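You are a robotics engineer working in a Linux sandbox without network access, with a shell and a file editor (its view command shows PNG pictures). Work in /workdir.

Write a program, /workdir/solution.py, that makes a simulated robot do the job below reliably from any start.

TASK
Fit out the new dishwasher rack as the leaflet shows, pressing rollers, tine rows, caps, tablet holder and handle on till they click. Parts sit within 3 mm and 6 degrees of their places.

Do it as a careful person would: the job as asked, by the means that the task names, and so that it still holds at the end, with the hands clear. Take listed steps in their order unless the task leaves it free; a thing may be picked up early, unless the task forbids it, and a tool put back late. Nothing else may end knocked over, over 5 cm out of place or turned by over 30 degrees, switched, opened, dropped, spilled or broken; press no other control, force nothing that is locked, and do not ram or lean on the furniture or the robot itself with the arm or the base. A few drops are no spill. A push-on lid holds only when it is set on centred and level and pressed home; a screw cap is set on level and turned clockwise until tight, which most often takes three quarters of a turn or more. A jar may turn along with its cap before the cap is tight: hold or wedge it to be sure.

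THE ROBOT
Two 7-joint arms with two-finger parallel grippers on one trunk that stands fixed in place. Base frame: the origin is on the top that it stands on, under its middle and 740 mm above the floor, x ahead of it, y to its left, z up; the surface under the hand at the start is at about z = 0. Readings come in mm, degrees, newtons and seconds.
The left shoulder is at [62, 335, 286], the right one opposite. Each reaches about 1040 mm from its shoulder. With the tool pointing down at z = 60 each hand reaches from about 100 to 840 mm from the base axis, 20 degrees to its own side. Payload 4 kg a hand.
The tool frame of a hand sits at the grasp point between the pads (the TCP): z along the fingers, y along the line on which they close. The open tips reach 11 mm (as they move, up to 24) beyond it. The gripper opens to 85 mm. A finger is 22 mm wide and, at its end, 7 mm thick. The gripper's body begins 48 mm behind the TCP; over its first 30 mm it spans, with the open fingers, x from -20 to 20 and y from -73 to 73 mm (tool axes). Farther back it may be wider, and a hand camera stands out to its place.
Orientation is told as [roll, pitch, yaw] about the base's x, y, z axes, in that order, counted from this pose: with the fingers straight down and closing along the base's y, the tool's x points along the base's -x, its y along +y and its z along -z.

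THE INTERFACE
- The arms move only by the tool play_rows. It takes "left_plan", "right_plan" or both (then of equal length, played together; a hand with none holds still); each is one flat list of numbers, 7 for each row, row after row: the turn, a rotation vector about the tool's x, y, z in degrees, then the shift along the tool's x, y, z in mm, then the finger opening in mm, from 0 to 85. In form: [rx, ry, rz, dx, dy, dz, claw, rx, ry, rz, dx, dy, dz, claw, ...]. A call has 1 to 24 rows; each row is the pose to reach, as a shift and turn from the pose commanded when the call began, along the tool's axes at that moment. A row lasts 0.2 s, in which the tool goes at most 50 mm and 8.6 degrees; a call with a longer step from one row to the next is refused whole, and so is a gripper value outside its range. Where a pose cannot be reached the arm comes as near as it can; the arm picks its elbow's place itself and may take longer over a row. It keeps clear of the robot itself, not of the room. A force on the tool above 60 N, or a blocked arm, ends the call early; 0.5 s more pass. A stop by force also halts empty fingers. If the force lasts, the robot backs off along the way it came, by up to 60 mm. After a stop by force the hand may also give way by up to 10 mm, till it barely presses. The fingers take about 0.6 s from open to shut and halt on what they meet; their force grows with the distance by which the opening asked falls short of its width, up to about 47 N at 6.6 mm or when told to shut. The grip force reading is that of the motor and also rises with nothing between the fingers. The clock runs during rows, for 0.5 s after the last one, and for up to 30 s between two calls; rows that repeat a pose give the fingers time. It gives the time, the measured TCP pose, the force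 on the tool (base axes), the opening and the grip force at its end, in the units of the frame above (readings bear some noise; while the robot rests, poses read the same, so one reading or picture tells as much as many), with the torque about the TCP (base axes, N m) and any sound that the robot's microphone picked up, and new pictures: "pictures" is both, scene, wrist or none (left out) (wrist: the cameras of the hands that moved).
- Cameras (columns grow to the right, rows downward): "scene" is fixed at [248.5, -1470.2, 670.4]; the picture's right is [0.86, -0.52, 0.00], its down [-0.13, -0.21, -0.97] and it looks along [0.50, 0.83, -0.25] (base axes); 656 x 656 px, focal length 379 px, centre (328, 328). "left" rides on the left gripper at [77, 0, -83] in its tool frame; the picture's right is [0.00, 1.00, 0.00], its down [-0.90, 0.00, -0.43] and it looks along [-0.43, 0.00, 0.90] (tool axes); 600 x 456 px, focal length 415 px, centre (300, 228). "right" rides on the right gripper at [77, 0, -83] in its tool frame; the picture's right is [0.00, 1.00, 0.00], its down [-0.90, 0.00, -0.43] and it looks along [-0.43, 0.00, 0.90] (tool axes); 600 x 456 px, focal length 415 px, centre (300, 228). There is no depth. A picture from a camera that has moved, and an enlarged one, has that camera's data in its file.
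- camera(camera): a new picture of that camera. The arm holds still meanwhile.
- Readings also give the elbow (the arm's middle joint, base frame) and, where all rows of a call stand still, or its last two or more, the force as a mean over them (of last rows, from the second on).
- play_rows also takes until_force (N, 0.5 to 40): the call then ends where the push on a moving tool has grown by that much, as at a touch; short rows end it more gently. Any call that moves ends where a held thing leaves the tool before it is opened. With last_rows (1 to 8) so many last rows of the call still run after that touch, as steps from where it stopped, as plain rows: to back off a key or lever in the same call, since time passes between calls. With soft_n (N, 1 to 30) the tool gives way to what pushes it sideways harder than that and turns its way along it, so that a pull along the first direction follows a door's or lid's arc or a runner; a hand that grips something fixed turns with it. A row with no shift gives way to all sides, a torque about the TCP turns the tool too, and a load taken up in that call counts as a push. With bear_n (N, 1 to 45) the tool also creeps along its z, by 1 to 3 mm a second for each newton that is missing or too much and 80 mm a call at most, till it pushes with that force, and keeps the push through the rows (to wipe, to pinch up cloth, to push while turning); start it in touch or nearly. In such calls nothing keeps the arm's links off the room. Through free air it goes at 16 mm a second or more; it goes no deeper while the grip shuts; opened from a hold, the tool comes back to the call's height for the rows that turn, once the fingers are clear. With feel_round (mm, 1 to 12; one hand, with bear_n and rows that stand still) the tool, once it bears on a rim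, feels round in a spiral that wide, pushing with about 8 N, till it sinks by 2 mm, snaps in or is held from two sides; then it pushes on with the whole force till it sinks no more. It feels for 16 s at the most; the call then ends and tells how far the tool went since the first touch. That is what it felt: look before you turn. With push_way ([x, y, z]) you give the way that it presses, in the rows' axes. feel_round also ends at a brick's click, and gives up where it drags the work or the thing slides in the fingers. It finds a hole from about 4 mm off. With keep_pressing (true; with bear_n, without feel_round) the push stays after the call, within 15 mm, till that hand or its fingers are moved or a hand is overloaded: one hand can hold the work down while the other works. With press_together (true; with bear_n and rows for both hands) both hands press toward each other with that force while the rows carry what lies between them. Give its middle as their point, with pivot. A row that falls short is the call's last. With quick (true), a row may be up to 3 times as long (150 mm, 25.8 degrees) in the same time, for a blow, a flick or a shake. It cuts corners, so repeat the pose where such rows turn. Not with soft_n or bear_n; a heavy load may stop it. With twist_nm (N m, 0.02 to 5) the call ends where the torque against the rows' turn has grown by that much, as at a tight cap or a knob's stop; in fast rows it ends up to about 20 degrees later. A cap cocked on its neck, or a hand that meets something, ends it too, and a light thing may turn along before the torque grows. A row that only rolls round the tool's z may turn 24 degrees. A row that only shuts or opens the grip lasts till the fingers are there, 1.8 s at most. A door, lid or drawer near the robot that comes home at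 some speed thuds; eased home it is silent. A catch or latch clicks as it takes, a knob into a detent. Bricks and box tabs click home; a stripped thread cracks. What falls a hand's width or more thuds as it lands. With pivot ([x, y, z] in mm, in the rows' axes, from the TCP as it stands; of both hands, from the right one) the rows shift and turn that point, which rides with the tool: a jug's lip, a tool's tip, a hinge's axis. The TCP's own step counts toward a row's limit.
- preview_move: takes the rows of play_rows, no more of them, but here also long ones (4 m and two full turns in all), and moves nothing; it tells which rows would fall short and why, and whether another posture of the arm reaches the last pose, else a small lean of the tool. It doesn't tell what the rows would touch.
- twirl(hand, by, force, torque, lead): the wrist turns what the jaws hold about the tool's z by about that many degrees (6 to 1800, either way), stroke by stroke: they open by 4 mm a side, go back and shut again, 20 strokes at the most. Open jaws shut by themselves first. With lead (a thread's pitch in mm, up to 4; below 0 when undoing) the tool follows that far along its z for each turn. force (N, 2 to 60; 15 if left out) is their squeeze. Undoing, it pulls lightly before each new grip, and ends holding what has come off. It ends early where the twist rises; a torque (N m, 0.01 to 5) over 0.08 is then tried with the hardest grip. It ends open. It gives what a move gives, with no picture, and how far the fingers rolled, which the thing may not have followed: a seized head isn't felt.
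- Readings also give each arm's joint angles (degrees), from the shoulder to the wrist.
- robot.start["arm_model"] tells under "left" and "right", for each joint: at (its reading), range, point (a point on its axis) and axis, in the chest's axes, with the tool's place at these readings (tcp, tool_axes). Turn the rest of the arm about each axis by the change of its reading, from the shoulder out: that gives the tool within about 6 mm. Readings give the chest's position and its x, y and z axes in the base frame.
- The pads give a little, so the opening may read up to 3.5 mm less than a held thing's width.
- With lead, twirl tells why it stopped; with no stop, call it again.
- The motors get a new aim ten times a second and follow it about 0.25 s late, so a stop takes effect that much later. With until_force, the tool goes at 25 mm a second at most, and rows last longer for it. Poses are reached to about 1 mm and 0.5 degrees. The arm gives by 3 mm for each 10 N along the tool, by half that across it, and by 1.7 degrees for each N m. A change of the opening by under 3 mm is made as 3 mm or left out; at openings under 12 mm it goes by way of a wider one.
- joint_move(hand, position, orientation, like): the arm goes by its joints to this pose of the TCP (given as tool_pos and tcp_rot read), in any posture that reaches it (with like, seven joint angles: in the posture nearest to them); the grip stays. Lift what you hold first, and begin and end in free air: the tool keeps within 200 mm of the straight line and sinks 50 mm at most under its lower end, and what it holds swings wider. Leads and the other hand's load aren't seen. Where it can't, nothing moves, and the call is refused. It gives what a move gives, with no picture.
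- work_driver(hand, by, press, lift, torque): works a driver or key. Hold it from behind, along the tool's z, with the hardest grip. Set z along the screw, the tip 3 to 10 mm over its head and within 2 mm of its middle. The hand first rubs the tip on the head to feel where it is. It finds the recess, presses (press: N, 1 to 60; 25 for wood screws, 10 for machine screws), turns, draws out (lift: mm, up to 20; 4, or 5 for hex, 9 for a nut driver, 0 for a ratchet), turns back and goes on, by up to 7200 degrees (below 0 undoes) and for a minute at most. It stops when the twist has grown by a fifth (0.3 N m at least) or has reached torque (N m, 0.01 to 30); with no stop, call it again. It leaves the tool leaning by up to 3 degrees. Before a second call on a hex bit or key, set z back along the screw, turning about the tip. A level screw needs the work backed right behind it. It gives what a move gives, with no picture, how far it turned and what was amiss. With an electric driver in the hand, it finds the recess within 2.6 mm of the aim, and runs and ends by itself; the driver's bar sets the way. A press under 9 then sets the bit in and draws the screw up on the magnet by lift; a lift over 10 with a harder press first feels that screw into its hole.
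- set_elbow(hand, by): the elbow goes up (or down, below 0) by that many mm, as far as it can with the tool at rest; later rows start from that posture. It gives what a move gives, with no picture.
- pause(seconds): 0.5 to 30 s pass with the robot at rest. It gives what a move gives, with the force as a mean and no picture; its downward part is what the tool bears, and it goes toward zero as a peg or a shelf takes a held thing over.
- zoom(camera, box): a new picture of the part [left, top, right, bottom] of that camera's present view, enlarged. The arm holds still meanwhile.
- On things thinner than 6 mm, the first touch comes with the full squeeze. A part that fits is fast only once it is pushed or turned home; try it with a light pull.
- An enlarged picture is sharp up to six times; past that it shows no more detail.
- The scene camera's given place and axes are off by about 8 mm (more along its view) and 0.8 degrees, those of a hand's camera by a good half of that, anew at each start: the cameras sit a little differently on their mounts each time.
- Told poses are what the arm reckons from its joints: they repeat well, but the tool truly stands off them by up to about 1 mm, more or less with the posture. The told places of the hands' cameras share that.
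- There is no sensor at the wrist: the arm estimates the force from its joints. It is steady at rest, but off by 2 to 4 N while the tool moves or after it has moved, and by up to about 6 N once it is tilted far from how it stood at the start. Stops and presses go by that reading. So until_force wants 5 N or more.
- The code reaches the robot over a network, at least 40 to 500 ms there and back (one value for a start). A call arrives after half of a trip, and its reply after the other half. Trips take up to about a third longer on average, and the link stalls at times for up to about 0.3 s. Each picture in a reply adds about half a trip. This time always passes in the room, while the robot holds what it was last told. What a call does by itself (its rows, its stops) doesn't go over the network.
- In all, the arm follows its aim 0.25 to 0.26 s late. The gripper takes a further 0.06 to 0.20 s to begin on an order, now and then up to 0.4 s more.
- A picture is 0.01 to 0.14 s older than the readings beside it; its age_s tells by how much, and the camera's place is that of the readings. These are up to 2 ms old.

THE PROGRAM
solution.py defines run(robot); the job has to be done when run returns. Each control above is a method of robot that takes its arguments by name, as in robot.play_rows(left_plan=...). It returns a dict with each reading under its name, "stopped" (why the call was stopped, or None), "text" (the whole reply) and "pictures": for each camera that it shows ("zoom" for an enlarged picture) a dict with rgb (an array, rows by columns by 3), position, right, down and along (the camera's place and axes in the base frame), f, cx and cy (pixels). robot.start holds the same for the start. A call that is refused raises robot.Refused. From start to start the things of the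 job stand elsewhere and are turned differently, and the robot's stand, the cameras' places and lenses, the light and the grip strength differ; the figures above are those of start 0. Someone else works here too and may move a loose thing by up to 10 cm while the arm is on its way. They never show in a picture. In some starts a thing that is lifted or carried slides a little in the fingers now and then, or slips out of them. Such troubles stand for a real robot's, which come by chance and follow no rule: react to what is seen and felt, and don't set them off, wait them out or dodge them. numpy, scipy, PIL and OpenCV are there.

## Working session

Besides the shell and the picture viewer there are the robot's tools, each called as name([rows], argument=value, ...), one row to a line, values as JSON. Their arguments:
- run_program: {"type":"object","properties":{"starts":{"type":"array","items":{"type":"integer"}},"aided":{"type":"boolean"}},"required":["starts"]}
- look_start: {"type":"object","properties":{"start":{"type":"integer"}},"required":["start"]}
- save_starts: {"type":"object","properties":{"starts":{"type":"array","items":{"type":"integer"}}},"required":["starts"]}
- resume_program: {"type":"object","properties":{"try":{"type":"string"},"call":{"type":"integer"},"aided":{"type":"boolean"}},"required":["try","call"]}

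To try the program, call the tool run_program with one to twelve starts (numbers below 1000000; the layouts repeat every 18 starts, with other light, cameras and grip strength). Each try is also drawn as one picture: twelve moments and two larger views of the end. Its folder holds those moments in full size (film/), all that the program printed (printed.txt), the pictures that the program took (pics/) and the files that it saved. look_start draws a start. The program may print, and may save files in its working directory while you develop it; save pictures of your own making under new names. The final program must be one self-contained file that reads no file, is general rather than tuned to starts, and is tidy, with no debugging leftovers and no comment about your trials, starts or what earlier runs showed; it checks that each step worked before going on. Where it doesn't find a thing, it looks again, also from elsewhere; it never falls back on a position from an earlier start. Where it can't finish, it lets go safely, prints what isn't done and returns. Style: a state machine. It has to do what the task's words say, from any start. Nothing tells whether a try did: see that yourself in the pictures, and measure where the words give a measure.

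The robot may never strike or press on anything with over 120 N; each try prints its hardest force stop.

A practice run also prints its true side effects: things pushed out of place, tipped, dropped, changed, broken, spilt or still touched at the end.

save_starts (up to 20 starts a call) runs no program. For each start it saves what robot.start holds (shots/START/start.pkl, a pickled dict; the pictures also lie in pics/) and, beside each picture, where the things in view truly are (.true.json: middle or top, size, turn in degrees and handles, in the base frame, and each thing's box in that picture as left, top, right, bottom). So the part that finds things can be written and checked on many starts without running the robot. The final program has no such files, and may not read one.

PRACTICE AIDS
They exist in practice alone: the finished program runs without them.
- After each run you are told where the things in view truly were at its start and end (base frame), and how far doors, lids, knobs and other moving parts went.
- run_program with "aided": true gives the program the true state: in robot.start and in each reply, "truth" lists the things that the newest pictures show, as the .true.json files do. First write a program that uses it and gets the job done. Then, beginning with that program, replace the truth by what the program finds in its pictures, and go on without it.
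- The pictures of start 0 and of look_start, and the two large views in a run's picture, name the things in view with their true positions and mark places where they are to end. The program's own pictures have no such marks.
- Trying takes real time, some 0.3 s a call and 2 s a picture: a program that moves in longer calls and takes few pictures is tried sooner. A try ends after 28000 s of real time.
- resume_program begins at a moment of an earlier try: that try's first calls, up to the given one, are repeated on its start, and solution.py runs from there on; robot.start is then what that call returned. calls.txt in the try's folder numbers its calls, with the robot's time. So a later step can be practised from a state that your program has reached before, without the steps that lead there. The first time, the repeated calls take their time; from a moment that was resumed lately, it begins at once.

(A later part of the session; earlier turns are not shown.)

```bash
cd /workdir && cat src/10_geometry* src/30_vision*
```

```text
"""Fits out a dishwasher rack with the left arm, as a state machine.

The hand camera finds the rack and the parts by matching their outlines to models of them. A grasp
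planner turns each part upright, sets it on its pegs and presses it home, in the leaflet's order.
Lengths are in mm, angles in degrees, forces in N; a pose is a 4 x 4 matrix.
"""
import copy
import functools
import itertools
import math

import cv2
import numpy as np
from scipy.ndimage import maximum_filter1d
from scipy.spatial.transform import Rotation

X, Y, Z = np.eye(3)


# ---------------------------------------------------------------- geometry

def unit(v):
    v = np.asarray(v, float)
    return v / np.maximum(np.linalg.norm(v, axis=-1, keepdims=True), 1e-9)


def norm(v):
    return float(np.linalg.norm(v))


def turn(axis, degrees=None):
    """The rotation about an axis; without an angle, the axis is a rotation vector in radians."""
    v = np.asarray(axis, float) if degrees is None else unit(axis) * math.radians(degrees)
    return cv2.Rodrigues(v)[0]


def turn_vector(rotation):
    return Rotation.from_matrix(rotation).as_rotvec()


def angle_between(a, b):
    return math.degrees(math.acos(np.clip(unit(a) @ unit(b), -1, 1)))


def turn_onto(a, b):
    """The shortest rotation that takes direction a to direction b."""
    axis = np.cross(a, b)
    if norm(axis) < 1e-6:
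        axis = frame_along(a)[:, 0]
    return turn(axis, angle_between(a, b))


def frame_along(axis):
    z = unit(axis)
    x = unit(np.cross(Y if abs(z[1]) < 0.9 else Z, z))
    return np.column_stack([x, np.cross(z, x), z])


def pose(position=(0, 0, 0), rotation=None):
    m = np.eye(4)
    m[:3, 3] = position
    if rotation is not None:
        m[:3, :3] = rotation
    return m


def inverse(m):
    return pose(-m[:3, :3].T @ m[:3, 3], m[:3, :3].T)


def apply(m, points):
    return np.asarray(points, float) @ m[:3, :3].T + m[:3, 3]


def placed(poses, points):
    """The points as each of many poses puts them."""
    return points @ poses[:, :3, :3].transpose(0, 2, 1).astype(np.float32) + poses[:, None, :3, 3].astype(np.float32)


def shifted(m, by):
    return pose(by) @ m


def nudged(m, step):
    """A pose after a shift and a turn about its own origin, both along the outer frame's axes."""
    return pose(m[:3, 3] + step[:3], turn(step[3:]) @ m[:3, :3])


def difference(a, b):
    """The step that takes pose b to pose a."""
    return np.r_[a[:3, 3] - b[:3, 3], turn_vector(a[:3, :3] @ b[:3, :3].T)]


def apart(a, b):
    """The distance and the angle between two poses."""
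    step = difference(a, b)
    return norm(step[:3]), math.degrees(norm(step[3:]))


def heading(v):
    return math.degrees(math.atan2(v[1], v[0]))


def spaced(low, high, spacing, least=1):
    n = max(least, round((high - low) / spacing))
    return low + (np.arange(n) + 0.5) * (high - low) / n


class Shape:
    """A rigid thing made of boxes and turned pieces, with points along each edge that a camera may see."""

    def __init__(self, colour, spacing=2.0):
        self.colour, self.spacing = colour, spacing
        self.solids, self.steps, self.edges, self.marks, self.dots = [], [], [], [], []

    def add_solid(self, is_round, centre, axes, half):
        self.solids.append((is_round, centre, axes, half))
        self.steps.append(1.5 * self.spacing)

    def add_edge(self, points, tangent, face_a, face_b, radius=0.0, side=0.0):
        rows = np.zeros((len(points), 15))
        rows[:, 0:3], rows[:, 3:6], rows[:, 6:9], rows[:, 9:12] = points, tangent, face_a, face_b
        rows[:, 12:] = radius, side, len(self.solids) - 1
        self.edges.append(rows)

    def box(self, centre, size, bevel=0.0, axes=np.eye(3), corner=None):
        """A box; its edges are rounded by bevel, those along its z by corner."""
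        centre, half = np.asarray(centre, float), np.asarray(size, float) / 2
        corner = bevel if corner is None else corner
        self.add_solid(False, centre, axes, half)
        for k in range(3):
            i, j = (k + 1) % 3, (k + 2) % 3
            radius, inset = (corner, bevel) if k == 2 else (bevel, corner)
            along = spaced(inset - half[k], half[k] - inset, self.spacing)
            for si, sj in itertools.product((-1, 1), repeat=2):
                a, b = si * axes[:, i], sj * axes[:, j]
                middle = centre + a * (half[i] - radius) + b * (half[j] - radius)
                self.add_edge(middle + along[:, None] * axes[:, k], axes[:, k], a, b, radius)

    def circle(self, centre, axis, radius, face_a=(0, 1), face_b=(0, 1)):
        """A round edge; its faces' normals are given by their radial and axial parts."""
        axes = frame_along(axis)
        a = spaced(0, 2 * math.pi, self.spacing / radius, 12)
        out = np.outer(np.cos(a), axes[:, 0]) + np.outer(np.sin(a), axes[:, 1])
        faces = [f[0] * out + f[1] * axes[:, 2] for f in (face_a, face_b)]
        self.add_edge(np.asarray(centre) + radius * out, np.cross(axes[:, 2], out), *faces)

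    def rod(self, start, end, radius):
        start, end = np.asarray(start, float), np.asarray(end, float)
        length, axis = norm(end - start), unit(end - start)
        self.add_solid(True, (start + end) / 2, frame_along(axis), np.array([radius, radius, length / 2]))
        self.flanks(start, axis, 0, length, radius)

    def flanks(self, start, axis, low, high, radius):
        points = start + spaced(low, high, self.spacing, 3)[:, None] * axis
        for side in (-1, 1):
            self.add_edge(points, axis, 0, 0, radius, side)

    def post(self, foot, radius, height, chamfer=0.0, axis=Z, foot_chamfer=0.0):
        """A cylinder, with a chamfer at its head and at its foot."""
        foot = np.asarray(foot, float)
        self.add_solid(True, foot + axis * height / 2, frame_along(axis), np.array([radius, radius, height / 2]))
        self.flanks(foot, axis, foot_chamfer, height - chamfer, radius)
        for end, way, cut in ((foot, -axis, foot_chamfer), (foot + axis * height, axis, chamfer)):
            if cut:
                self.circle(end - way * cut, way, radius, (1, 0), (0.7071, 0.7071))
                self.circle(end, way, radius - cut, (0.7071, 0.7071), (0, 1))
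            else:
                self.circle(end, way, radius, (1, 0), (0, 1))

    def mark(self, centre, normal, radius, is_hole):
        """A patch that tells one end of the thing from the other: a hole looks uneven, a closed face does not."""
        self.marks.append((np.asarray(centre, float), np.asarray(normal, float), radius, is_hole))

    def dot(self, centre, normal, radius):
        """A bright disc on a dark face."""
        self.dots.append(len(self.solids))
        self.add_solid(True, np.asarray(centre, float), frame_along(normal), np.array([radius, radius, 0.2]))
        self.circle(centre, normal, radius, (0.01, 1), (0.01, -1))

    def finish(self, blocks=None):
        """Ends the building; blocks is a shape that stands for this one as an obstacle."""
        table = np.vstack(self.edges)
        self.point, self.tangent, self.face_a, self.face_b = (table[:, k:k + 3] for k in (0, 3, 6, 9))
        self.radius, self.side, self.piece = table[:, 12], table[:, 13], table[:, 14].astype(int)
        self.round, self.centre, self.axes, self.half = (np.array(v) for v in zip(*self.solids))
        self.skin = np.vstack([self.surface(k) for k in range(len(self.solids))])
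        self.corners = np.array([self.hull(k) for k in range(len(self.solids))])
        self.blocks = self.corners if blocks is None else blocks.finish().corners
        self.middle, self.size = (self.skin.min(0) + self.skin.max(0)) / 2, np.ptp(self.skin, axis=0)
        self.reach = np.linalg.norm(self.skin - self.middle, axis=1).max()
        return self

    def hull(self, k):
        """Thirty-two points that span one piece."""
        a = spaced(0, 2 * math.pi, math.pi / 8)
        ring = np.column_stack([np.cos(a), np.sin(a)])
        ring = ring if self.round[k] else np.sign(ring)
        points = np.vstack([np.column_stack([ring, np.full(16, z)]) for z in (-1, 1)])
        return (points * self.half[k]) @ self.axes[k].T + self.centre[k]

    def surface(self, k):
        """Points all over one piece."""
        half, step = self.half[k], self.steps[k]
        ticks = [np.linspace(-h, h, max(2, round(2 * h / step) + 1)) for h in half]
        if self.round[k]:
            a = spaced(0, 2 * math.pi, step / half[0], 6)
            ring = np.column_stack([np.cos(a), np.sin(a), 0 * a]) * half[0]
            points = [ring + z * Z for z in ticks[2]]
            points += [ring * r / half[0] + z * Z for r in np.arange(half[0] - step, 0, -step) for z in ticks[2][[0, -1]]]
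            points = np.vstack(points)
        else:
            points = np.stack(np.meshgrid(*ticks), -1).reshape(-1, 3)
            points = points[(np.abs(points) > half - 1e-6).any(1)]
        return points @ self.axes[k].T + self.centre[k]

    def distance(self, points):
        """How far points lie outside the shape; below zero inside."""
        local = np.abs((points[None] - self.centre[:, None]) @ self.axes)
        local[self.round, :, 0] = np.hypot(local[self.round, :, 0], local[self.round, :, 1])
        local[self.round, :, 1] = -1e3
        over = local - self.half[:, None]
        return (np.linalg.norm(np.maximum(over, 0), axis=2) + np.minimum(over.max(2), 0)).min(0)

    def room(self, points, most):
        """The distances of an array of points, as far as they are less than most."""
        near = (np.abs(points - self.middle) < self.size / 2 + most).all(-1)
        room = np.full(near.shape, float(most))
        room[near] = np.minimum(self.distance(points[near]), most)
        return room

    def entries(self, eye, points, shrink=0.0):
        """Where the rays from the eye enter each piece, with 1 at the points and infinity for a miss."""
        o = ((eye - self.centre)[:, None] @ self.axes).astype(np.float32)
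        d = (points - eye).astype(np.float32)[None] @ self.axes.astype(np.float32)
        d[np.abs(d) < 1e-6] = 1e-6
        half = (self.half[:, None] - shrink).astype(np.float32)
        middle, wide = -o / d, np.abs(half / d)
        near, far = middle - wide, middle + wide
        if self.round.any():
            ro, rd = o[self.round], d[self.round]
            a = rd[..., 0] ** 2 + rd[..., 1] ** 2
            middle = -(ro[..., 0] * rd[..., 0] + ro[..., 1] * rd[..., 1]) / a
            miss = (ro[..., 0] + middle * rd[..., 0]) ** 2 + (ro[..., 1] + middle * rd[..., 1]) ** 2
            wide = (half[self.round][..., 0] ** 2 - miss) / a
            wide = np.sign(wide) * np.sqrt(np.abs(wide))
            near[self.round, :, 0], far[self.round, :, 0] = middle - wide, middle + wide
        near = np.maximum(np.maximum(near[..., 0], near[..., 1]), near[..., 2])
        far = np.minimum(np.minimum(far[..., 0], far[..., 1]), far[..., 2])
        return np.where((near < far) & (far > 0), near, np.inf)

    def edge_points(self, eye, which=slice(None)):
        """The edge points as seen from the eye: places, outward directions, on a silhouette, on a crease."""
        point, tangent, radius = self.point[which], self.tangent[which], self.radius[which]
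        face_a, face_b, side = self.face_a[which], self.face_b[which], self.side[which]
        ray = eye - point
        across = ray - (ray * tangent).sum(1)[:, None] * tangent
        sine = np.minimum(radius / np.maximum(np.linalg.norm(across, axis=1), 1e-6), 1)[:, None]
        across = unit(across)
        out, between = np.cross(tangent, across), unit(face_a + face_b)
        out *= np.where(side != 0, side, np.where((out * between).sum(1) < 0, -1, 1))[:, None]
        sees_a, sees_b = (ray * face_a).sum(1) > radius, (ray * face_b).sum(1) > radius
        silhouette = (sees_a != sees_b) | (side != 0)
        crease = sees_a & sees_b & (radius < 1.3)
        offset = np.where(silhouette[:, None], np.sqrt(1 - sine ** 2) * out + sine * across, between)
        return point + radius[:, None] * offset, out, silhouette, crease


# ---------------------------------------------------------------- seeing

def ramp(v, low, high):
    return np.clip((v - low) / (high - low), 0, 1)


# For each colour: the ranges of log(red / green), log(green / blue) and brightness, each with soft ends.
ANY = (-999, -998, 998, 999)
COLOURS = {
    "grey": ((-0.14, -0.07, 0.06, 0.11), (-0.25, -0.15, 0.03, 0.10), (30, 60, 998, 999)),
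    "white": ((-0.13, -0.06, 0.06, 0.10), (-0.12, -0.05, 0.07, 0.13), (70, 125, 998, 999)),
    "black": ((-0.14, -0.08, 0.08, 0.13), (-0.28, -0.19, 0.07, 0.11), (-2, -1, 90, 170)),
    "red": ((0.22, 0.42, 9, 10), (-0.3, -0.15, 0.19, 0.28), ANY),
    "orange": ((0.22, 0.36, 0.95, 1.1), (0.18, 0.30, 9, 10), ANY),
    "yellow": ((-0.15, -0.03, 0.24, 0.34), (0.32, 0.48, 9, 10), ANY),
    "teal": ((-9, -8, -0.40, -0.27), (-0.2, -0.08, 0.12, 0.2), ANY),
    "blue": (ANY, (-9, -8, -0.28, -0.14), ANY),
    "green": ((-0.42, -0.32, -0.06, 0.0), (0.02, 0.08, 0.3, 0.4), ANY),
    "wood": ((0.02, 0.06, 0.32, 0.40), (0.06, 0.10, 0.42, 0.50), (60, 90, 998, 999)),
}
WOOD = np.array([172.0, 147.0, 118.0])


def likeness(rgb, colour):
    """From 0 to 1, how well each pixel suits a colour. Black may take on a tint from its surroundings."""
    red, green, blue = np.moveaxis(np.log(np.maximum(rgb, 0) + (40 if colour == "black" else 8)), -1, 0)
    suits = 1.0
    for value, (a, b, c, d) in zip((red - green, green - blue, rgb.mean(-1)), COLOURS[colour]):
        suits = suits * np.minimum(ramp(value, a, b), ramp(value, d, c))
    return suits


def on_bench(points):
    local = (points @ BENCH_AXES)[..., :2]
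    return ((local > BENCH_LOW) & (local < BENCH_HIGH)).all(-1)


def silhouette(hulls, size):
    """A picture, from 0 to 1, of convex pieces that are given by their pixels."""
    canvas = np.zeros((size[1], size[0]), np.uint8)
    for hull in np.round(np.clip(hulls, -2e4, 2e4) * 16).astype(np.int32):
        cv2.fillConvexPoly(canvas, cv2.convexHull(hull), 1, cv2.LINE_8, 4)
    return canvas.astype(np.float32)


def match_outline(evidence, stencil, blur):
    """At each place, how well the evidence fills the stencil and ends at its border: 1 is best."""
    kernel = stencil - cv2.GaussianBlur(stencil, (0, 0), blur)
    return cv2.matchTemplate(evidence, kernel / (kernel * stencil).sum(), cv2.TM_CCORR)


def hidden_from(eye, points, things):
    """Which points lie behind any of the things, each of which is a shape and its pose."""
    hidden, rays, grow = np.zeros(len(points), bool), unit(points - eye), 0.8
    for shape, place in things:
        back, middle = inverse(place), apply(place, shape.middle) - eye
        near = ~hidden & (np.linalg.norm(np.cross(rays, middle), axis=1) < shape.reach + grow)
        if near.any():
            hidden[near] = shape.entries(apply(back, eye), apply(back, points[near]), -grow).min(0) < 1
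    return hidden


def disc(radius):
    return cv2.getStructuringElement(cv2.MORPH_ELLIPSE, (2 * round(radius) + 1,) * 2)


class Camera:
    """The hand camera: its pose in the tool frame as told and as measured, its lens's scale and its colour cast."""

    def __init__(self, mount):
        self.told, self.mount = mount, mount
        self.lens, self.cast = 1.0, np.ones(3, np.float32)

    def balance(self, views):
        """Takes the colour cast from the bench's wood."""
        pixels = np.vstack([view.rgb[::4, ::4].reshape(-1, 3) for view in views])
        cast = np.median(pixels[likeness(pixels, "wood") > 0.5], 0) / WOOD
        self.cast = (cast / cast.mean()).astype(np.float32)


def picture_pose(picture):
    axes = np.column_stack([picture["right"], picture["down"], picture["along"]])
    return pose(picture["position"], Rotation.from_matrix(axes).as_matrix())


class View:
    """One picture, with the pose of the tool that it was taken from, and the fingers and their load in front."""

    def __init__(self, picture, camera, gap, held=None):
        self.camera = camera
        self.told = self.tool = picture_pose(picture) @ inverse(camera.told)
        self.rgb = cv2.GaussianBlur(picture["rgb"].astype(np.float32), (0, 0), 0.7)
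        self.focal, self.centre = picture["f"], np.array([picture["cx"], picture["cy"]]) - 0.5
        self.size = np.array(self.rgb.shape[1::-1])
        self.foreground = [Body("fingers", finger_shape(round(gap)), np.eye(4), in_hand=True)] + ([held] if held else [])

    @property
    def f(self):
        return self.focal * self.camera.lens

    def eye(self):
        return self.tool @ self.camera.mount

    def place(self, body):
        return self.tool @ body.pose if body.in_hand else body.pose

    def project(self, points):
        local = apply(inverse(self.eye()), points)
        depth = np.maximum(local[..., 2], 1.0)
        return local[..., :2] / depth[..., None] * self.f + self.centre, depth

    def inside(self, pixels, border=2):
        return ((pixels > border) & (pixels < self.size - 1 - border)).all(-1)

    def rays(self, pixels):
        flat = (np.asarray(pixels, float) - self.centre) / self.f
        return np.concatenate([flat, np.ones_like(flat[..., :1])], -1) @ self.eye()[:3, :3].T

    def on_level(self, pixels, height):
        """Where the rays through these pixels meet a level plane."""
        rays, origin = self.rays(pixels), self.eye()[:3, 3]
        return origin + rays * ((height - origin[2]) / np.minimum(rays[..., 2:], -1e-3))

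    def colours(self, pixels):
        """The colours, freed of the cast, at a 2-d array of pixels."""
        found = cv2.remap(self.rgb, pixels.astype(np.float32), None, cv2.INTER_LINEAR, borderMode=cv2.BORDER_REPLICATE)
        return found / self.camera.cast

    def suits(self, colour):
        return likeness(self.rgb / self.camera.cast, colour).astype(np.float32)

    def covered(self, bodies, grow=0.0):
        """The pixels that the bodies take up, and those within so many pixels of them."""
        hulls = [self.project(apply(self.place(body), body.shape.corners)) for body in bodies]
        mask = silhouette([h for pixels, depth in hulls for h in pixels[depth.max(1) > 1]] or np.zeros((0, 1, 2)), self.size)
        return cv2.dilate(mask, disc(grow)) > 0

    def hidden(self, points, bodies):
        return hidden_from(self.eye()[:3, 3], points, [(body.shape, self.place(body)) for body in bodies])

    def shows(self, body, others):
        """The share of a body that lies in the picture with nothing before it."""
        points = apply(self.place(body), body.shape.skin[::max(1, len(body.shape.skin) // 60)])
        others = [other for other in [*others, *self.foreground] if other is not body]
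        return (self.inside(self.project(points)[0]) & ~self.hidden(points, others)).mean()

    def unevenness(self, body, mark, others):
        """How uneven the light is within a mark on a body, or None if the view does not show the mark."""
        centre, normal, radius, _ = mark
        place, ticks = self.place(body), np.linspace(-1, 1, 13)
        grid = np.array([(a, b, 1) for a in ticks for b in ticks if a * a + b * b < 1.1])
        points = apply(place, centre + radius * grid[:, :2] @ frame_along(normal)[:, :2].T)
        pixels = self.project(points)[0]
        clear = self.inside(pixels) & ~self.hidden(points, [*others, *self.foreground])
        if clear.mean() < 0.7 or unit(self.eye()[:3, 3] - apply(place, centre)) @ place[:3, :3] @ normal < 0.3:
            return None
        light = self.colours(pixels[None, clear]).sum(-1)[0]
        return (light - grid[clear] @ np.linalg.lstsq(grid[clear], light, rcond=None)[0]).std() / (light.mean() + 30)


def merit(body, views, others):
    """How well a fitted pose suits the views: by the outline, the creases, and holes and closed faces where they belong."""
    found = {True: [], False: []}
    for view, mark in itertools.product(views, body.shape.marks):
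        value = view.unevenness(body, mark, others)
        found[mark[3]] += [] if value is None else [value]
    holes, faces = (np.mean(found[is_hole] or [0.08]) for is_hole in (True, False))
    return body.support * min(body.seen / 15, 1) + 0.25 * body.creases + float(np.clip(holes - faces, -0.2, 0.2))


class Body:
    """A shape at a pose, in the base frame or in the hand. A fit holds it near its anchor, by its spread."""

    def __init__(self, kind, shape, where, spread=None, in_hand=False):
        self.kind, self.shape, self.in_hand = kind, shape, in_hand
        self.support, self.creases, self.seen = 0.0, 0.0, 0
        self.is_sure, self.is_turned, self.setbacks, self.seat = False, False, 0, None
        self.expect(where, spread)

    def expect(self, where, spread):
        self.pose = self.anchor = where
        self.spread = None if spread is None else np.r_[spread[:3], np.radians(spread[3:])]

    def middle(self):
        return apply(self.pose, self.shape.middle)

    def skin(self):
        return apply(self.pose, self.shape.skin)

    def distance(self, points):
        return self.shape.distance(apply(inverse(self.pose), points))


class Outline:
    """The edge points of a body that a view shows, and the picture's edges on the lines across them."""

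    def __init__(self, view, body, others, reach):
        self.view, self.body, shape, place = view, body, body.shape, view.place(body)
        eye = apply(inverse(place), view.eye()[:3, 3])
        local, out, rim, crease = shape.edge_points(eye)
        ray = unit(local - eye)
        dotted = np.isin(shape.piece, shape.dots)
        shown = (rim | crease) & (np.abs((ray * shape.tangent).sum(1)) < 0.95) & ~(dotted & ((ray * shape.face_a).sum(1) > -0.3))
        index = np.flatnonzero(shown & view.inside(view.project(apply(place, local))[0], 4))
        entries = shape.entries(eye, local[index], 0.15)
        entries[shape.piece[index], np.arange(len(index))] = np.inf
        index = index[entries.min(0) > 1]
        index = index[~view.hidden(apply(place, local[index]), [b for b in others if b is not body])]
        self.index, self.points = index, apply(place, local[index])
        beside = local[index] + (0.6 + 0.45 * shape.radius[index] * (shape.side[index] == 0))[:, None] * out[index]
        self.dotted = dotted[index]
        self.outer = rim[index] & np.isinf(shape.entries(eye, beside).min(0)) | self.dotted
        self.pixels, depth = view.project(self.points)
        self.scale = view.f / depth
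        along, outward = (view.project(apply(place, local[index] + 0.1 * v[index]))[0] - self.pixels
                          for v in (shape.tangent, out))
        self.normal = unit(along[:, ::-1] * [1, -1])
        self.normal *= np.where((self.normal * outward).sum(1) < 0, -1, 1)[:, None]
        self.pull = (self.normal @ view.eye()[:3, :2].T
                     - ((self.pixels - view.centre) * self.normal).sum(1)[:, None] / view.f * view.eye()[:3, 2])
        self.pull *= self.scale[:, None]
        if len(index):
            self.search(reach)

    def search(self, reach):
        """Finds the likeliest edges on each line: their offsets in pixels and their weights."""
        half = int(min(reach * np.median(self.scale), 90)) + 6
        line = self.pixels[:, None] + np.arange(-half, half + 1)[:, None] * self.normal[:, None]
        aside = 1.3 * self.normal[:, None, ::-1] * [1, -1]
        colour = sum(self.view.colours(line + k * aside) for k in (-1, 0, 1)) / 3
        level = np.sqrt(colour + 6)
        slope = np.zeros(colour.shape[:2])
        slope[:, 1:-1] = np.linalg.norm(level[:, 2:] - level[:, :-2], axis=2)
        own = np.where(self.dotted[:, None], ramp(colour.mean(2), 55, 110), likeness(colour, self.body.shape.colour))
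        inner, beyond = np.maximum(np.roll(own, 2, 1), np.roll(own, 3, 1)), np.roll(own, -2, 1)
        fitting = np.where(self.outer[:, None], (0.15 + 0.85 * inner) * (1 - 0.65 * beyond), 0.02 + 0.5 * inner * beyond)
        before, after = np.roll(slope, 1, 1), np.roll(slope, -1, 1)
        weight = slope ** 2 / (slope ** 2 + 0.3) * fitting * (slope >= before) * (slope > after)
        weight[:, :2] = weight[:, -2:] = 0
        weight *= self.view.inside(line, 1)
        offset = np.arange(-half, half + 1) + 0.5 * (after - before) / np.maximum(2 * slope - before - after, 1e-3)
        best = np.argsort(-weight, 1)[:, :5]
        self.offset, self.weight = np.take_along_axis(offset, best, 1), np.take_along_axis(weight, best, 1)

    def motion(self, centre, axes=np.eye(3)):
        """How far each point moves along its line for a step about this centre, along these axes."""
        return np.hstack([self.pull @ axes, np.cross(self.points - centre, self.pull) @ axes])

    def match(self, moved, width):
        """For points moved by so many pixels: the offset of the edge that each is drawn to, and how firmly."""
        width = np.maximum(width * self.scale, 0.8)
        share = self.weight * np.exp(-0.5 * ((self.offset - moved[:, None]) / width[:, None]) ** 2)
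        total = share.sum(1)
        return (share * self.offset).sum(1) / (total + 1e-9), total / (total + 0.15) / np.maximum(width, 0.2 * self.scale) ** 2, total

    def backing(self, moved):
        """For each point of the outer outline, from 0 to 1, how plainly an edge lies there."""
        options = [np.minimum(self.match(moved + swell, 0.35)[2][self.outer] / 0.4, 1) for swell in (-0.5, 0, 0.5)]
        return max(options, key=np.sum)

    def creases(self, moved):
        """The same for each point of the edges within the outline."""
        return np.minimum(self.match(moved, 0.35)[2][~self.outer] / 0.25, 1)


def fit(views, bodies, others=(), reaches=(3.0, 1.2, 0.6), calibrate=False):
    """Moves the bodies till their outlines lie on the pictures' edges, and notes the support that each has.

    Blur may swell or shrink a whole outline a little, which the fit allows for. With calibrate, the camera's
    mount and lens and the small errors of the arm at each view are found along with the bodies.
    """
    camera = views[0].camera
    mount, size = 6 * len(bodies), 6 * len(bodies) + (7 + 6 * len(views) if calibrate else 0)
    for reach in reaches:
        lines = []
        for v, view in enumerate(views):
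            for b, body in enumerate(bodies):
                line = Outline(view, body, [*bodies, *others, *view.foreground], reach)
                if len(line.index) < 6:
                    continue
                rows, eye = np.zeros((len(line.index), size)), view.eye()
                axes = view.tool[:3, :3] if body.in_hand else np.eye(3)
                rows[:, 6 * b:6 * b + 6] = line.motion(view.place(body)[:3, 3], axes)
                if calibrate:
                    rows[:, mount:mount + 6] = -line.motion(eye[:3, 3], view.tool[:3, :3])
                    rows[:, mount + 6 * v + 6:mount + 6 * v + 12] = -line.motion(view.tool[:3, 3])
                    rows[:, -1] = ((line.pixels - view.centre) * line.normal).sum(1)
                lines.append((line, rows))
        priors = [(difference(body.anchor, body.pose), body.spread) for body in bodies]
        if calibrate:
            priors.append((difference(camera.told, camera.mount), MOUNT_SPREAD))
            priors += [(difference(view.told, view.tool), ARM_SPREAD) for view in views]
            priors.append(([1 - camera.lens], [LENS_SPREAD]))
        home, firmness = np.concatenate([p[0] for p in priors]), np.concatenate([p[1] for p in priors]) ** -2.0
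        step = np.zeros(size)
        for width in reach * np.array([0.6, 0.6, 0.45, 0.45, 0.3, 0.3, 0.2, 0.2]):
            normal, right = np.diag(firmness), firmness * home
            for line, rows in lines:
                target, firm, _ = line.match(rows @ step, width)
                firm = firm * min(1.0, 120 / len(firm))
                swell = firm * line.outer / math.sqrt((firm * line.outer).sum() + SWELL_SPREAD ** -2)
                normal = normal + rows.T @ (rows * firm[:, None]) - np.outer(swell @ rows, swell @ rows)
                right = right + rows.T @ (firm * target) - (swell @ rows) * (swell @ target)
            step = np.linalg.solve(normal, right)
        for b, body in enumerate(bodies):
            body.pose = nudged(body.pose, step[6 * b:6 * b + 6])
            outer, inner = (np.concatenate([np.zeros(3)] + [measure(line, rows @ step) for line, rows in lines if line.body is body])
                            for measure in (Outline.backing, Outline.creases))
            body.support, body.creases, body.seen = float(outer.mean()), float(inner.mean()), len(outer) - 3
        if calibrate:
            camera.mount, camera.lens = nudged(camera.mount, step[mount:mount + 6]), camera.lens + step[-1]
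            for v, view in enumerate(views):
                view.tool = nudged(view.tool, step[mount + 6 * v + 6:mount + 6 * v + 12])


LENS_SPREAD, SWELL_SPREAD = 0.01, 0.4
MOUNT_SPREAD = np.r_[4.0, 4.0, 7.0, np.radians([0.6, 0.6, 0.6])]
ARM_SPREAD = np.r_[0.4, 0.4, 0.4, np.radians([0.06, 0.06, 0.06])]
```

```bash
cd /workdir && cat dev/debug.py dev/lib.py dev/lg.sh dev/sum.sh dev/show.py dev/sub.py; ls runs/032_start52 | head; ls runs/032_start52/film
```

```text
# ======== debug
import pickle, time, traceback, sys
np.set_printoptions(precision=1,suppress=True,linewidth=200)
DEG=np.array([1,1,1,57.3,57.3,57.3])
LOG=open('log.txt','w')
def log(*a): print(*a,file=LOG,flush=True)
_print=print
def print(*a,**k):
    _print(*a,**k)
    if 'file' not in k: _print('>>>',*a,file=LOG,flush=True)
class Spy:
    def __init__(s,r): s.r=r; s.n=0; s.truth=None; s.start=r.start; s.Refused=r.Refused; s.t=0
    def __getattr__(s,k):
        f=getattr(s.r,k)
        def g(**kw):
            s.n+=1; rep=f(**kw); s.t=rep.get('t',s.t)
            if rep.get('truth'): s.truth=rep['truth']
            if k!='camera' and 'left_tool_pos' in rep:
                ex={a:b for a,b in rep.items() if (' ' in a and 'joint' not in a and 'chest' not in a and 'so far' not in a and 'mean f' not in a and 'stopped in' not in a and 'allow' not in a) or a in('heard','stopped') and b}
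                log('    #%d %s %s n=%d p%s F%s w%.1f/%.0f %s'%(s.n,k[:4],({a:b for a,b in kw.items() if 'plan' not in a} or '') if k!='joint_move' else '',len(kw.get('left_plan',()))//7,np.array(rep['left_tool_pos']),np.array(rep['left_wrist_force']),rep['left_finger_gap'],rep['left_grip_force'],ex or ''))
                j=np.array(rep['left_joint angles']); s.j=j
                if JOB and JOB[0].scene:
                    el=np.array(rep['left_elbow']); d=JOB[0].scene.tall[-1].distance(SHOULDER+np.linspace(.1,1,20)[:,None]*(el-SHOULDER)).min()
                    if d<62 or abs(j[2])>45 and j[1]>45: log('      LINK %.0f j%s'%(d,j))
            elif k=='camera': log('    #%d camera'%s.n)
            return rep
        return g
def nm(b): return getattr(b.kind,'name',b.kind)
_fit=fit
def fit(views,bodies,others=(),reaches=(3.0,1.2,0.6),calibrate=False):
    _fit(views,bodies,others,reaches,calibrate)
    caller=sys._getframe(1).f_code.co_name
    if caller=='refit': caller=sys._getframe(2).f_code.co_name
    if caller=='tried' and bodies[0].in_hand: caller='held'
    if caller=='tried' and bodies[0].kind=='rack': caller='follow'
    if caller=='follow' and reaches==(10,4) or caller=='held' and sys._getframe(2).f_code.co_name!='has_slid': return
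    if caller in('fitted',) or (caller=='tried' and sys._getframe(3).f_code.co_name!='inspect' and sys._getframe(4).f_code.co_name!='inspect' and sys._getframe(5).f_code.co_name!='inspect'): return
    for b in bodies:
        if caller=='update' and b.support>.7: continue
        ex=''
        if caller=='tried': ex='z%s hol %s'%(b.pose[:3,2],np.array([(1 if m[3] else -1)*h*100 for v in views for m in b.shape.marks for h in [v.unevenness(b,m,[])] if h is not None]))
        log('      fit %s %s sup %.2f n%d d%s at%s %s'%(caller,nm(b),b.support,b.seen,difference(b.pose,b.anchor)*DEG,b.middle(),ex))
def desc(kind,p):
    if not p: return 'NONE'
    a,b=p.start@p.grip,p.end@p.grip
    f=lambda t:'%d%s/%d'%(angle_between(t[:3,2],-Z),'u' if t[2,0]>0 else 'd',abs(np.degrees(np.arcsin(t[2,1]))))
    return '%s%.1f h%d %s>%s g%d,%d part-in-tool %s pick %s place %s'%('S' if p.is_seating else 'r%d:'%kind.nearest_rest(p.end)[0],p.cost,kind.holds.index(p.hold),f(a),f(b),p.start_gap,p.end_gap,apply(inverse(p.grip),p.hold.middle),a[:3,3],b[:3,3])
_picture=Hand.picture
def picture(self):
    v=_picture(self); v.n=self.robot.n; v.gap=self.width; SEEN.append(v); return v
Hand.picture=picture
SEEN=[]; JOB=[]
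def lite(b): return None if b is None else (nm(b),b.pose,b.in_hand)
def run(robot):
    robot=Spy(robot); job=Job(robot); JOB.append(job); state=job.park; t0=time.process_time(); R=[]
    if ONLY: job.open_seats=[s for s in job.open_seats if s[0] in ONLY]
    try:
        while state:
            name=state.__name__; log('== %s  #%d t=%.0f cpu=%.0f'%(name,robot.n,robot.t,time.process_time()-t0))
            held=job.hand.held
            state=job.advance(state)
            if name=="prepare" and state==job.grasp: log("   plan",desc(job.kind,job.plan))
            if (name=='judge' or name=='press_on' and state==job.release) and job.hand.held: log('   off goal',name[0],difference(job.hand.tool,job.goal())*DEG,job.hand.heard)
            if name=='survey' and job.scene: log('   cam',difference(job.hand.camera.mount,job.hand.camera.told)*DEG,job.hand.camera.lens,[(nm(b)[-4:],round(b.support,2)) for b in job.scene.bodies() ])
            if name in('inspect','verify','count') and robot.truth and job.part:
                T=robot.truth['things'] if isinstance(robot.truth,dict) else robot.truth
                t=min(T,key=lambda t:norm(job.part.middle()-t['centre'])); log('   truth',t['name'],job.part.middle()-t['centre'],t['tilt'],'mine %.0f'%angle_between(job.part.pose[:3,2],Z),t['foot_top_z'])
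            if job.scene:
                c=job.hand.camera
                R.append(dict(state=name,n=robot.n,views=[(v.n,v.gap,v.tool) for v in SEEN],cam=(c.told,c.mount,c.lens,c.cast),loose=[lite(b) for b in job.scene.loose],fitted=[lite(b) for b in job.scene.fitted],big=[lite(b) for b in [job.scene.rack,*job.scene.trays,*job.scene.tall]],held=lite(job.hand.held or held),part=lite(job.part),seats=len(job.open_seats)))
                pickle.dump(R,open('rec.pkl','wb'))
            del SEEN[:]
            if STOP and len(job.open_seats)<=STOP: break
    except Exception:
        log(traceback.format_exc()); _print(traceback.format_exc()[-700:])
STOP=0; ONLY=None
import glob as _g
for f in sorted(_g.glob('/workdir/src/*.py'))+['/workdir/dev/util.py']: exec(compile(open(f).read(),f,'exec'))
def truths(P):
    T={}
    for p in P:
        for t in p['truth'] or []:
            if not any(n==t['name'] and norm(np.subtract(c,t['centre']))<6 for n,c in T): T[t['name'],tuple(t['centre'])]=t
    return list(T.values())
def load(s):
    m,P=pickle.load(open(f'/workdir/data/survey{s}.pkl','rb')); cam=Camera(m); V=[View(p,cam,85) for p in P]; cam.balance(V[:4]); return cam,V,truths(P)
DEG=np.array([1,1,1,57.3,57.3,57.3])
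def loadbig(s):
    cam,V,T=load(s); m,tools,r,tr,lf=pickle.load(open(f'/workdir/data/big{s}.pkl','rb')); cam.mount=m
    for v,t in zip(V,tools): v.tool=t
    return cam,V,T,Body('rack',RACK,r,STANDING),[Body('tray',TRAY,p,STANDING) for p in tr],Body('leaflet',LEAFLET,lf,STANDING)
KINDS={k.name:k for k in LEAFLET_ORDER}
BIG={'rack':RACK,'tray':TRAY,'robot':ROBOT_FEET,'leaflet':LEAFLET}
def body(l):
    if l is None: return None
    n,p,h=l; k=KINDS.get(n); return Body(k or n,k.shape if k else BIG[n],p,LOOSE,h)
class Run:
    def __init__(s,name):
        s.dir=sorted(_g.glob(f'/workdir/runs/{name}*'))[-1]; s.R=pickle.load(open(s.dir+'/rec.pkl','rb'))
        s.files=sorted(_g.glob(s.dir+'/pics/*_left.png'),key=lambda f:int(f.split('/')[-1].split('_')[0]))[1:]
        ns=[int(l.split('#')[1].split()[0]) for l in open(s.dir+'/log.txt') if l.strip().endswith('camera')]
        s.file=dict(zip(ns,s.files[-len(ns):]))
    def rec(s,n): return [r for r in s.R if any(v[0]==n for v in r['views'])][0]
    def load(s,r):
        if isinstance(r,int): r=s.rec(r)
        c=Camera(r['cam'][0]); c.mount,c.lens,c.cast=r['cam'][1:]
        V=[]
        for n,gap,tool in r['views']:
            f=s.file[n]; j=json.load(open(f[:-3]+'json')); j['rgb']=cv2.imread(f)[...,::-1]
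            v=View(j,c,gap); v.tool=tool; v.n=n; v.gap=gap; V.append(v)
        big=[body(b) for b in r['big']]; S=Scene(big[0],[b for b in big if b.kind=='tray'],big[-1]); S.loose=[body(b) for b in r['loose']]; S.fitted=[body(b) for b in r['fitted']]
        for b in S.fitted: b.seat=inverse(S.rack.pose)@b.pose
        part=body(r['part'])
        for b in S.loose+S.fitted:
            if part and b.kind is part.kind and np.allclose(b.pose,part.pose): part=b
        return V,S,part,body(r['held'])
#!/bin/bash
# usage: lg.sh run from to [all]
f=$(ls -d /workdir/runs/$1* | tail -1)/log.txt
awk -v a=$2 -v b=$3 '{ if (match($0,/#[0-9]+/)) n=substr($0,RSTART+1,RLENGTH-1)+0; if (n>=a && n<=b) print }' $f | { [ -z "$4" ] && grep -v "fit tried" || cat; } | sed "s/{'hand': 'left', 'pos[^}]*}//; s/{'left_mean force.*//; s/{'until_force': \([0-9]*\).0}/u\1/; s/{'stopped': .stopped in row \([0-9]*\) (left hand): the force on the tool changed by as much[^'\"]*/TOUCH row \1/; s/ \+/ /g" | sed "s/'hardest press.*//; s/'stops so far.*//; s/.s line, as far.*//" | cut -c1-190
#!/bin/bash
# compact digest: plans, messages, truth
f=$(ls -d /workdir/runs/$1* | tail -1)/log.txt
awk -v a=${2:-0} -v b=${3:-99999} '{ if (match($0,/#[0-9]+/)) n=substr($0,RSTART+1,RLENGTH-1)+0; if (n>=a && n<=b && ($0 ~ /^>>>|   plan |   truth |off goal|Error|line [0-9]+, in/)) print n, $0 }' $f | sed 's/ part-in-tool.*//; s/ \+/ /g; s/truth [a-z]* /T /' | tr '\n' ';' | sed 's/>>> fitted/\n>>> fitted/g' | sed 's/\[ /[/g; s/ \]/]/g'; echo
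exec(open('/workdir/dev/lib.py').read())
run=Run(sys.argv[1]); ims=[]; mode=sys.argv[2]
for n in map(int,sys.argv[3:]):
    V,S,part,held=run.load(n); v=[v for v in V if v.n==n][0]
    tgt=held if held and run.rec(n)['state'] not in('grasp','release','verify','inspect') else part
    if mode=='full': im=draw(v,[b for b in [S.rack,*S.loose,*S.fitted]+([tgt] if tgt and tgt not in S.loose+S.fitted else [])])
    elif mode=='raw': im=draw(v,[])
    elif mode=='rawpart':
        px,_=v.project(apply(v.place(tgt),tgt.shape.skin)); lo=np.maximum(px.min(0)-30,0).astype(int); hi=(px.max(0)+30).astype(int); im=draw(v,[],(),3,(*lo,*hi))
    else: im=around(v,tgt,3,30,[b for b in S.bodies(S.trays) if b is not part])
    im=np.ascontiguousarray(im); cv2.putText(im,str(n),(5,18),0,.6,(255,255,255),2); ims.append(im)
cv2.imwrite('/tmp/s.png',sheet(ims,1800))
def sub(f,a,b,n=1):
    f='/workdir/'+f if '/' in f else __import__('glob').glob('/workdir/src/'+f+'*')[0]
    s=open(f).read(); assert s.count(a)==n,(f,a,s.count(a)); open(f,'w').write(s.replace(a,b))
calls.txt
film
film.png
log.txt
pics
printed.txt
rec.pkl
solution.py
00_0s.png
01_43s.png
02_107s.png
03_158s.png
04_230s.png
05_328s.png
06_504s.png
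07_697s.png
08_857s.png
09_1002s.png
10_1239s.png
11_1434s.png
```

```bash
cd /workdir && dev/sum.sh 032_start52; cat runs/032_start52/printed.txt | tail -40
```

```text
33 T clip [-0.3 1.1 -0.5] 0 mine 0 [4.0, 37.0];33 plan S0.3 h1 7d/0>7d/0 g76,76;63 off goal j [1.5 0.5 1.9 0.6 -0.6 -0.6] ;77 T clip [0.1 1. -0.8] 0 mine 1 [4.0, 37.0];94 
>>> fitted a roller clip;94 T clip [0. 0.4 0.9] 0 mine 0 [3.0, 36.0];103 T clip [1. 1.1 -0.6] 0 mine 0 [4.0, 37.0];103 plan S0.9 h1 15u/0>14u/0 g76,76;131 off goal j [0.6 0.5 0.6 2.1 -1.9 1.8] ;145 T clip [0.9 1.1 -0.6] 0 mine 1 [4.0, 37.0];164 
>>> fitted a roller clip;164 T clip [0.6 0.5 0.9] 0 mine 0 [3.0, 36.0];173 T clip [0.9 1.2 -0.8] 0 mine 0 [4.0, 37.0];173 plan S6.0 h2 22d/0>22d/0 g33,33;200 off goal j [1. 0.3 1.2 -0.3 0.2 -0.2] ;214 T clip [0.5 -0. -1.6] 0 mine 1 [4.0, 37.0];228 
>>> fitted a roller clip;228 T clip [0.3 0.7 0.3] 0 mine 0 [3.0, 36.0];238 T clip [-0. 1. 0.3] 90 mine 90 [0.0, 17.0];238 plan r1:34.5 h1 30u/0>29u/0 g76,76;268 T clip [0.2 0.3 -0.3] 90 mine 90 [0.0, 18.0];268 plan r1:16.5 h1 7d/0>7d/0 g76,76;301 T clip [0.7 0.2 0.1] 90 mine 90 [0.0, 18.0];301 plan r0:9.7 h1 29d/0>59u/0 g76,76;332 T clip [0.4 1.1 -0.6] 0 mine 0 [4.0, 37.0];332 plan S0.3 h1 14d/0>15d/0 g76,76;362 off goal j [-0.7 -0.5 7.3 -0.8 0.4 -0.2] ;363 >>> roller clip: it did not go on its seat;373 off goal p [-1.2 -1.4 -0.1 0.8 -0.3 0.] snap;377 
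>>> fitted a roller clip;377 T clip [0.9 0.4 0.3] 0 mine 0 [3.0, 36.0];385 T row [0. 0.1 -0.1] 0 mine 0 [4.0, 56.0];385 plan S0.0 h0 0u/0>0u/0 g20,20;411 off goal j [0.3 0.4 5.6 -0.4 0.3 0.1] ;419 T row [0.6 1.1 0.3] 0 mine 0 [11.0, 63.0];433 
>>> fitted a tine row;433 T row [0.1 1.3 0.3] 0 mine 0 [10.0, 62.0];438 T row [0.1 0.2 0.1] 0 mine 0 [4.0, 56.0];438 plan S0.0 h0 0u/0>0u/0 g20,20;464 off goal j [-0.4 0.4 6.2 -0.2 -0. 0.1] ;473 T row [0.3 0.4 0.4] 0 mine 0 [11.0, 63.0];489 
>>> fitted a tine row;489 T row [-0.1 0.6 0.2] 0 mine 0 [10.0, 62.0];494 T row [0.8 0.6 0.2] 0 mine 0 [4.0, 56.0];494 plan S0.0 h0 0u/0>0u/0 g20,20;510 >>> tine row: it slipped out;521 T row [0.7 -0.2 0.3] 0 mine 0 [4.0, 56.0];521 plan S0.0 h0 0u/0>0u/0 g20,20;537 >>> tine row: it could not be brought to its seat;544 >>> tine row: it could not be brought to its seat;551 >>> tine row: it could not be brought to its seat;558 >>> tine row: it could not be brought to its seat;566 >>> tine row: it could not be brought to its seat;574 >>> tine row: it could not be brought to its seat;582 >>> tine row: it could not be brought to its seat;590 >>> tine row: it could not be brought to its seat;597 >>> tine row: it could not be brought to its seat;602 >>> tine row: it slipped out;734 >>> tine row: it is not where it was seen;734 T handle [15.3 203.5 19.2] 90 mine 2 [0.0, 17.0];747 >>> tine row: it is not where it was seen;747 T handle [-41.6 235. 16.6] 90 mine 4 [0.0, 17.0];814 >>> stopping: no tine row was found;814 >>> not fitted: tine row, tine row, prong cap, prong cap, prong cap, prong cap, prong cap, prong cap, tablet holder, cutlery holder, cutlery divider, handle;
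fitted a roller clip
fitted a roller clip
fitted a roller clip
roller clip: it did not go on its seat
fitted a roller clip
fitted a tine row
fitted a tine row
tine row: it slipped out
tine row: it could not be brought to its seat
tine row: it could not be brought to its seat
tine row: it could not be brought to its seat
tine row: it could not be brought to its seat
tine row: it could not be brought to its seat
tine row: it could not be brought to its seat
tine row: it could not be brought to its seat
tine row: it could not be brought to its seat
tine row: it could not be brought to its seat
tine row: it slipped out
tine row: it is not where it was seen
tine row: it is not where it was seen
stopping: no tine row was found
not fitted: tine row, tine row, prong cap, prong cap, prong cap, prong cap, prong cap, prong cap, tablet holder, cutlery holder, cutlery divider, handle
```

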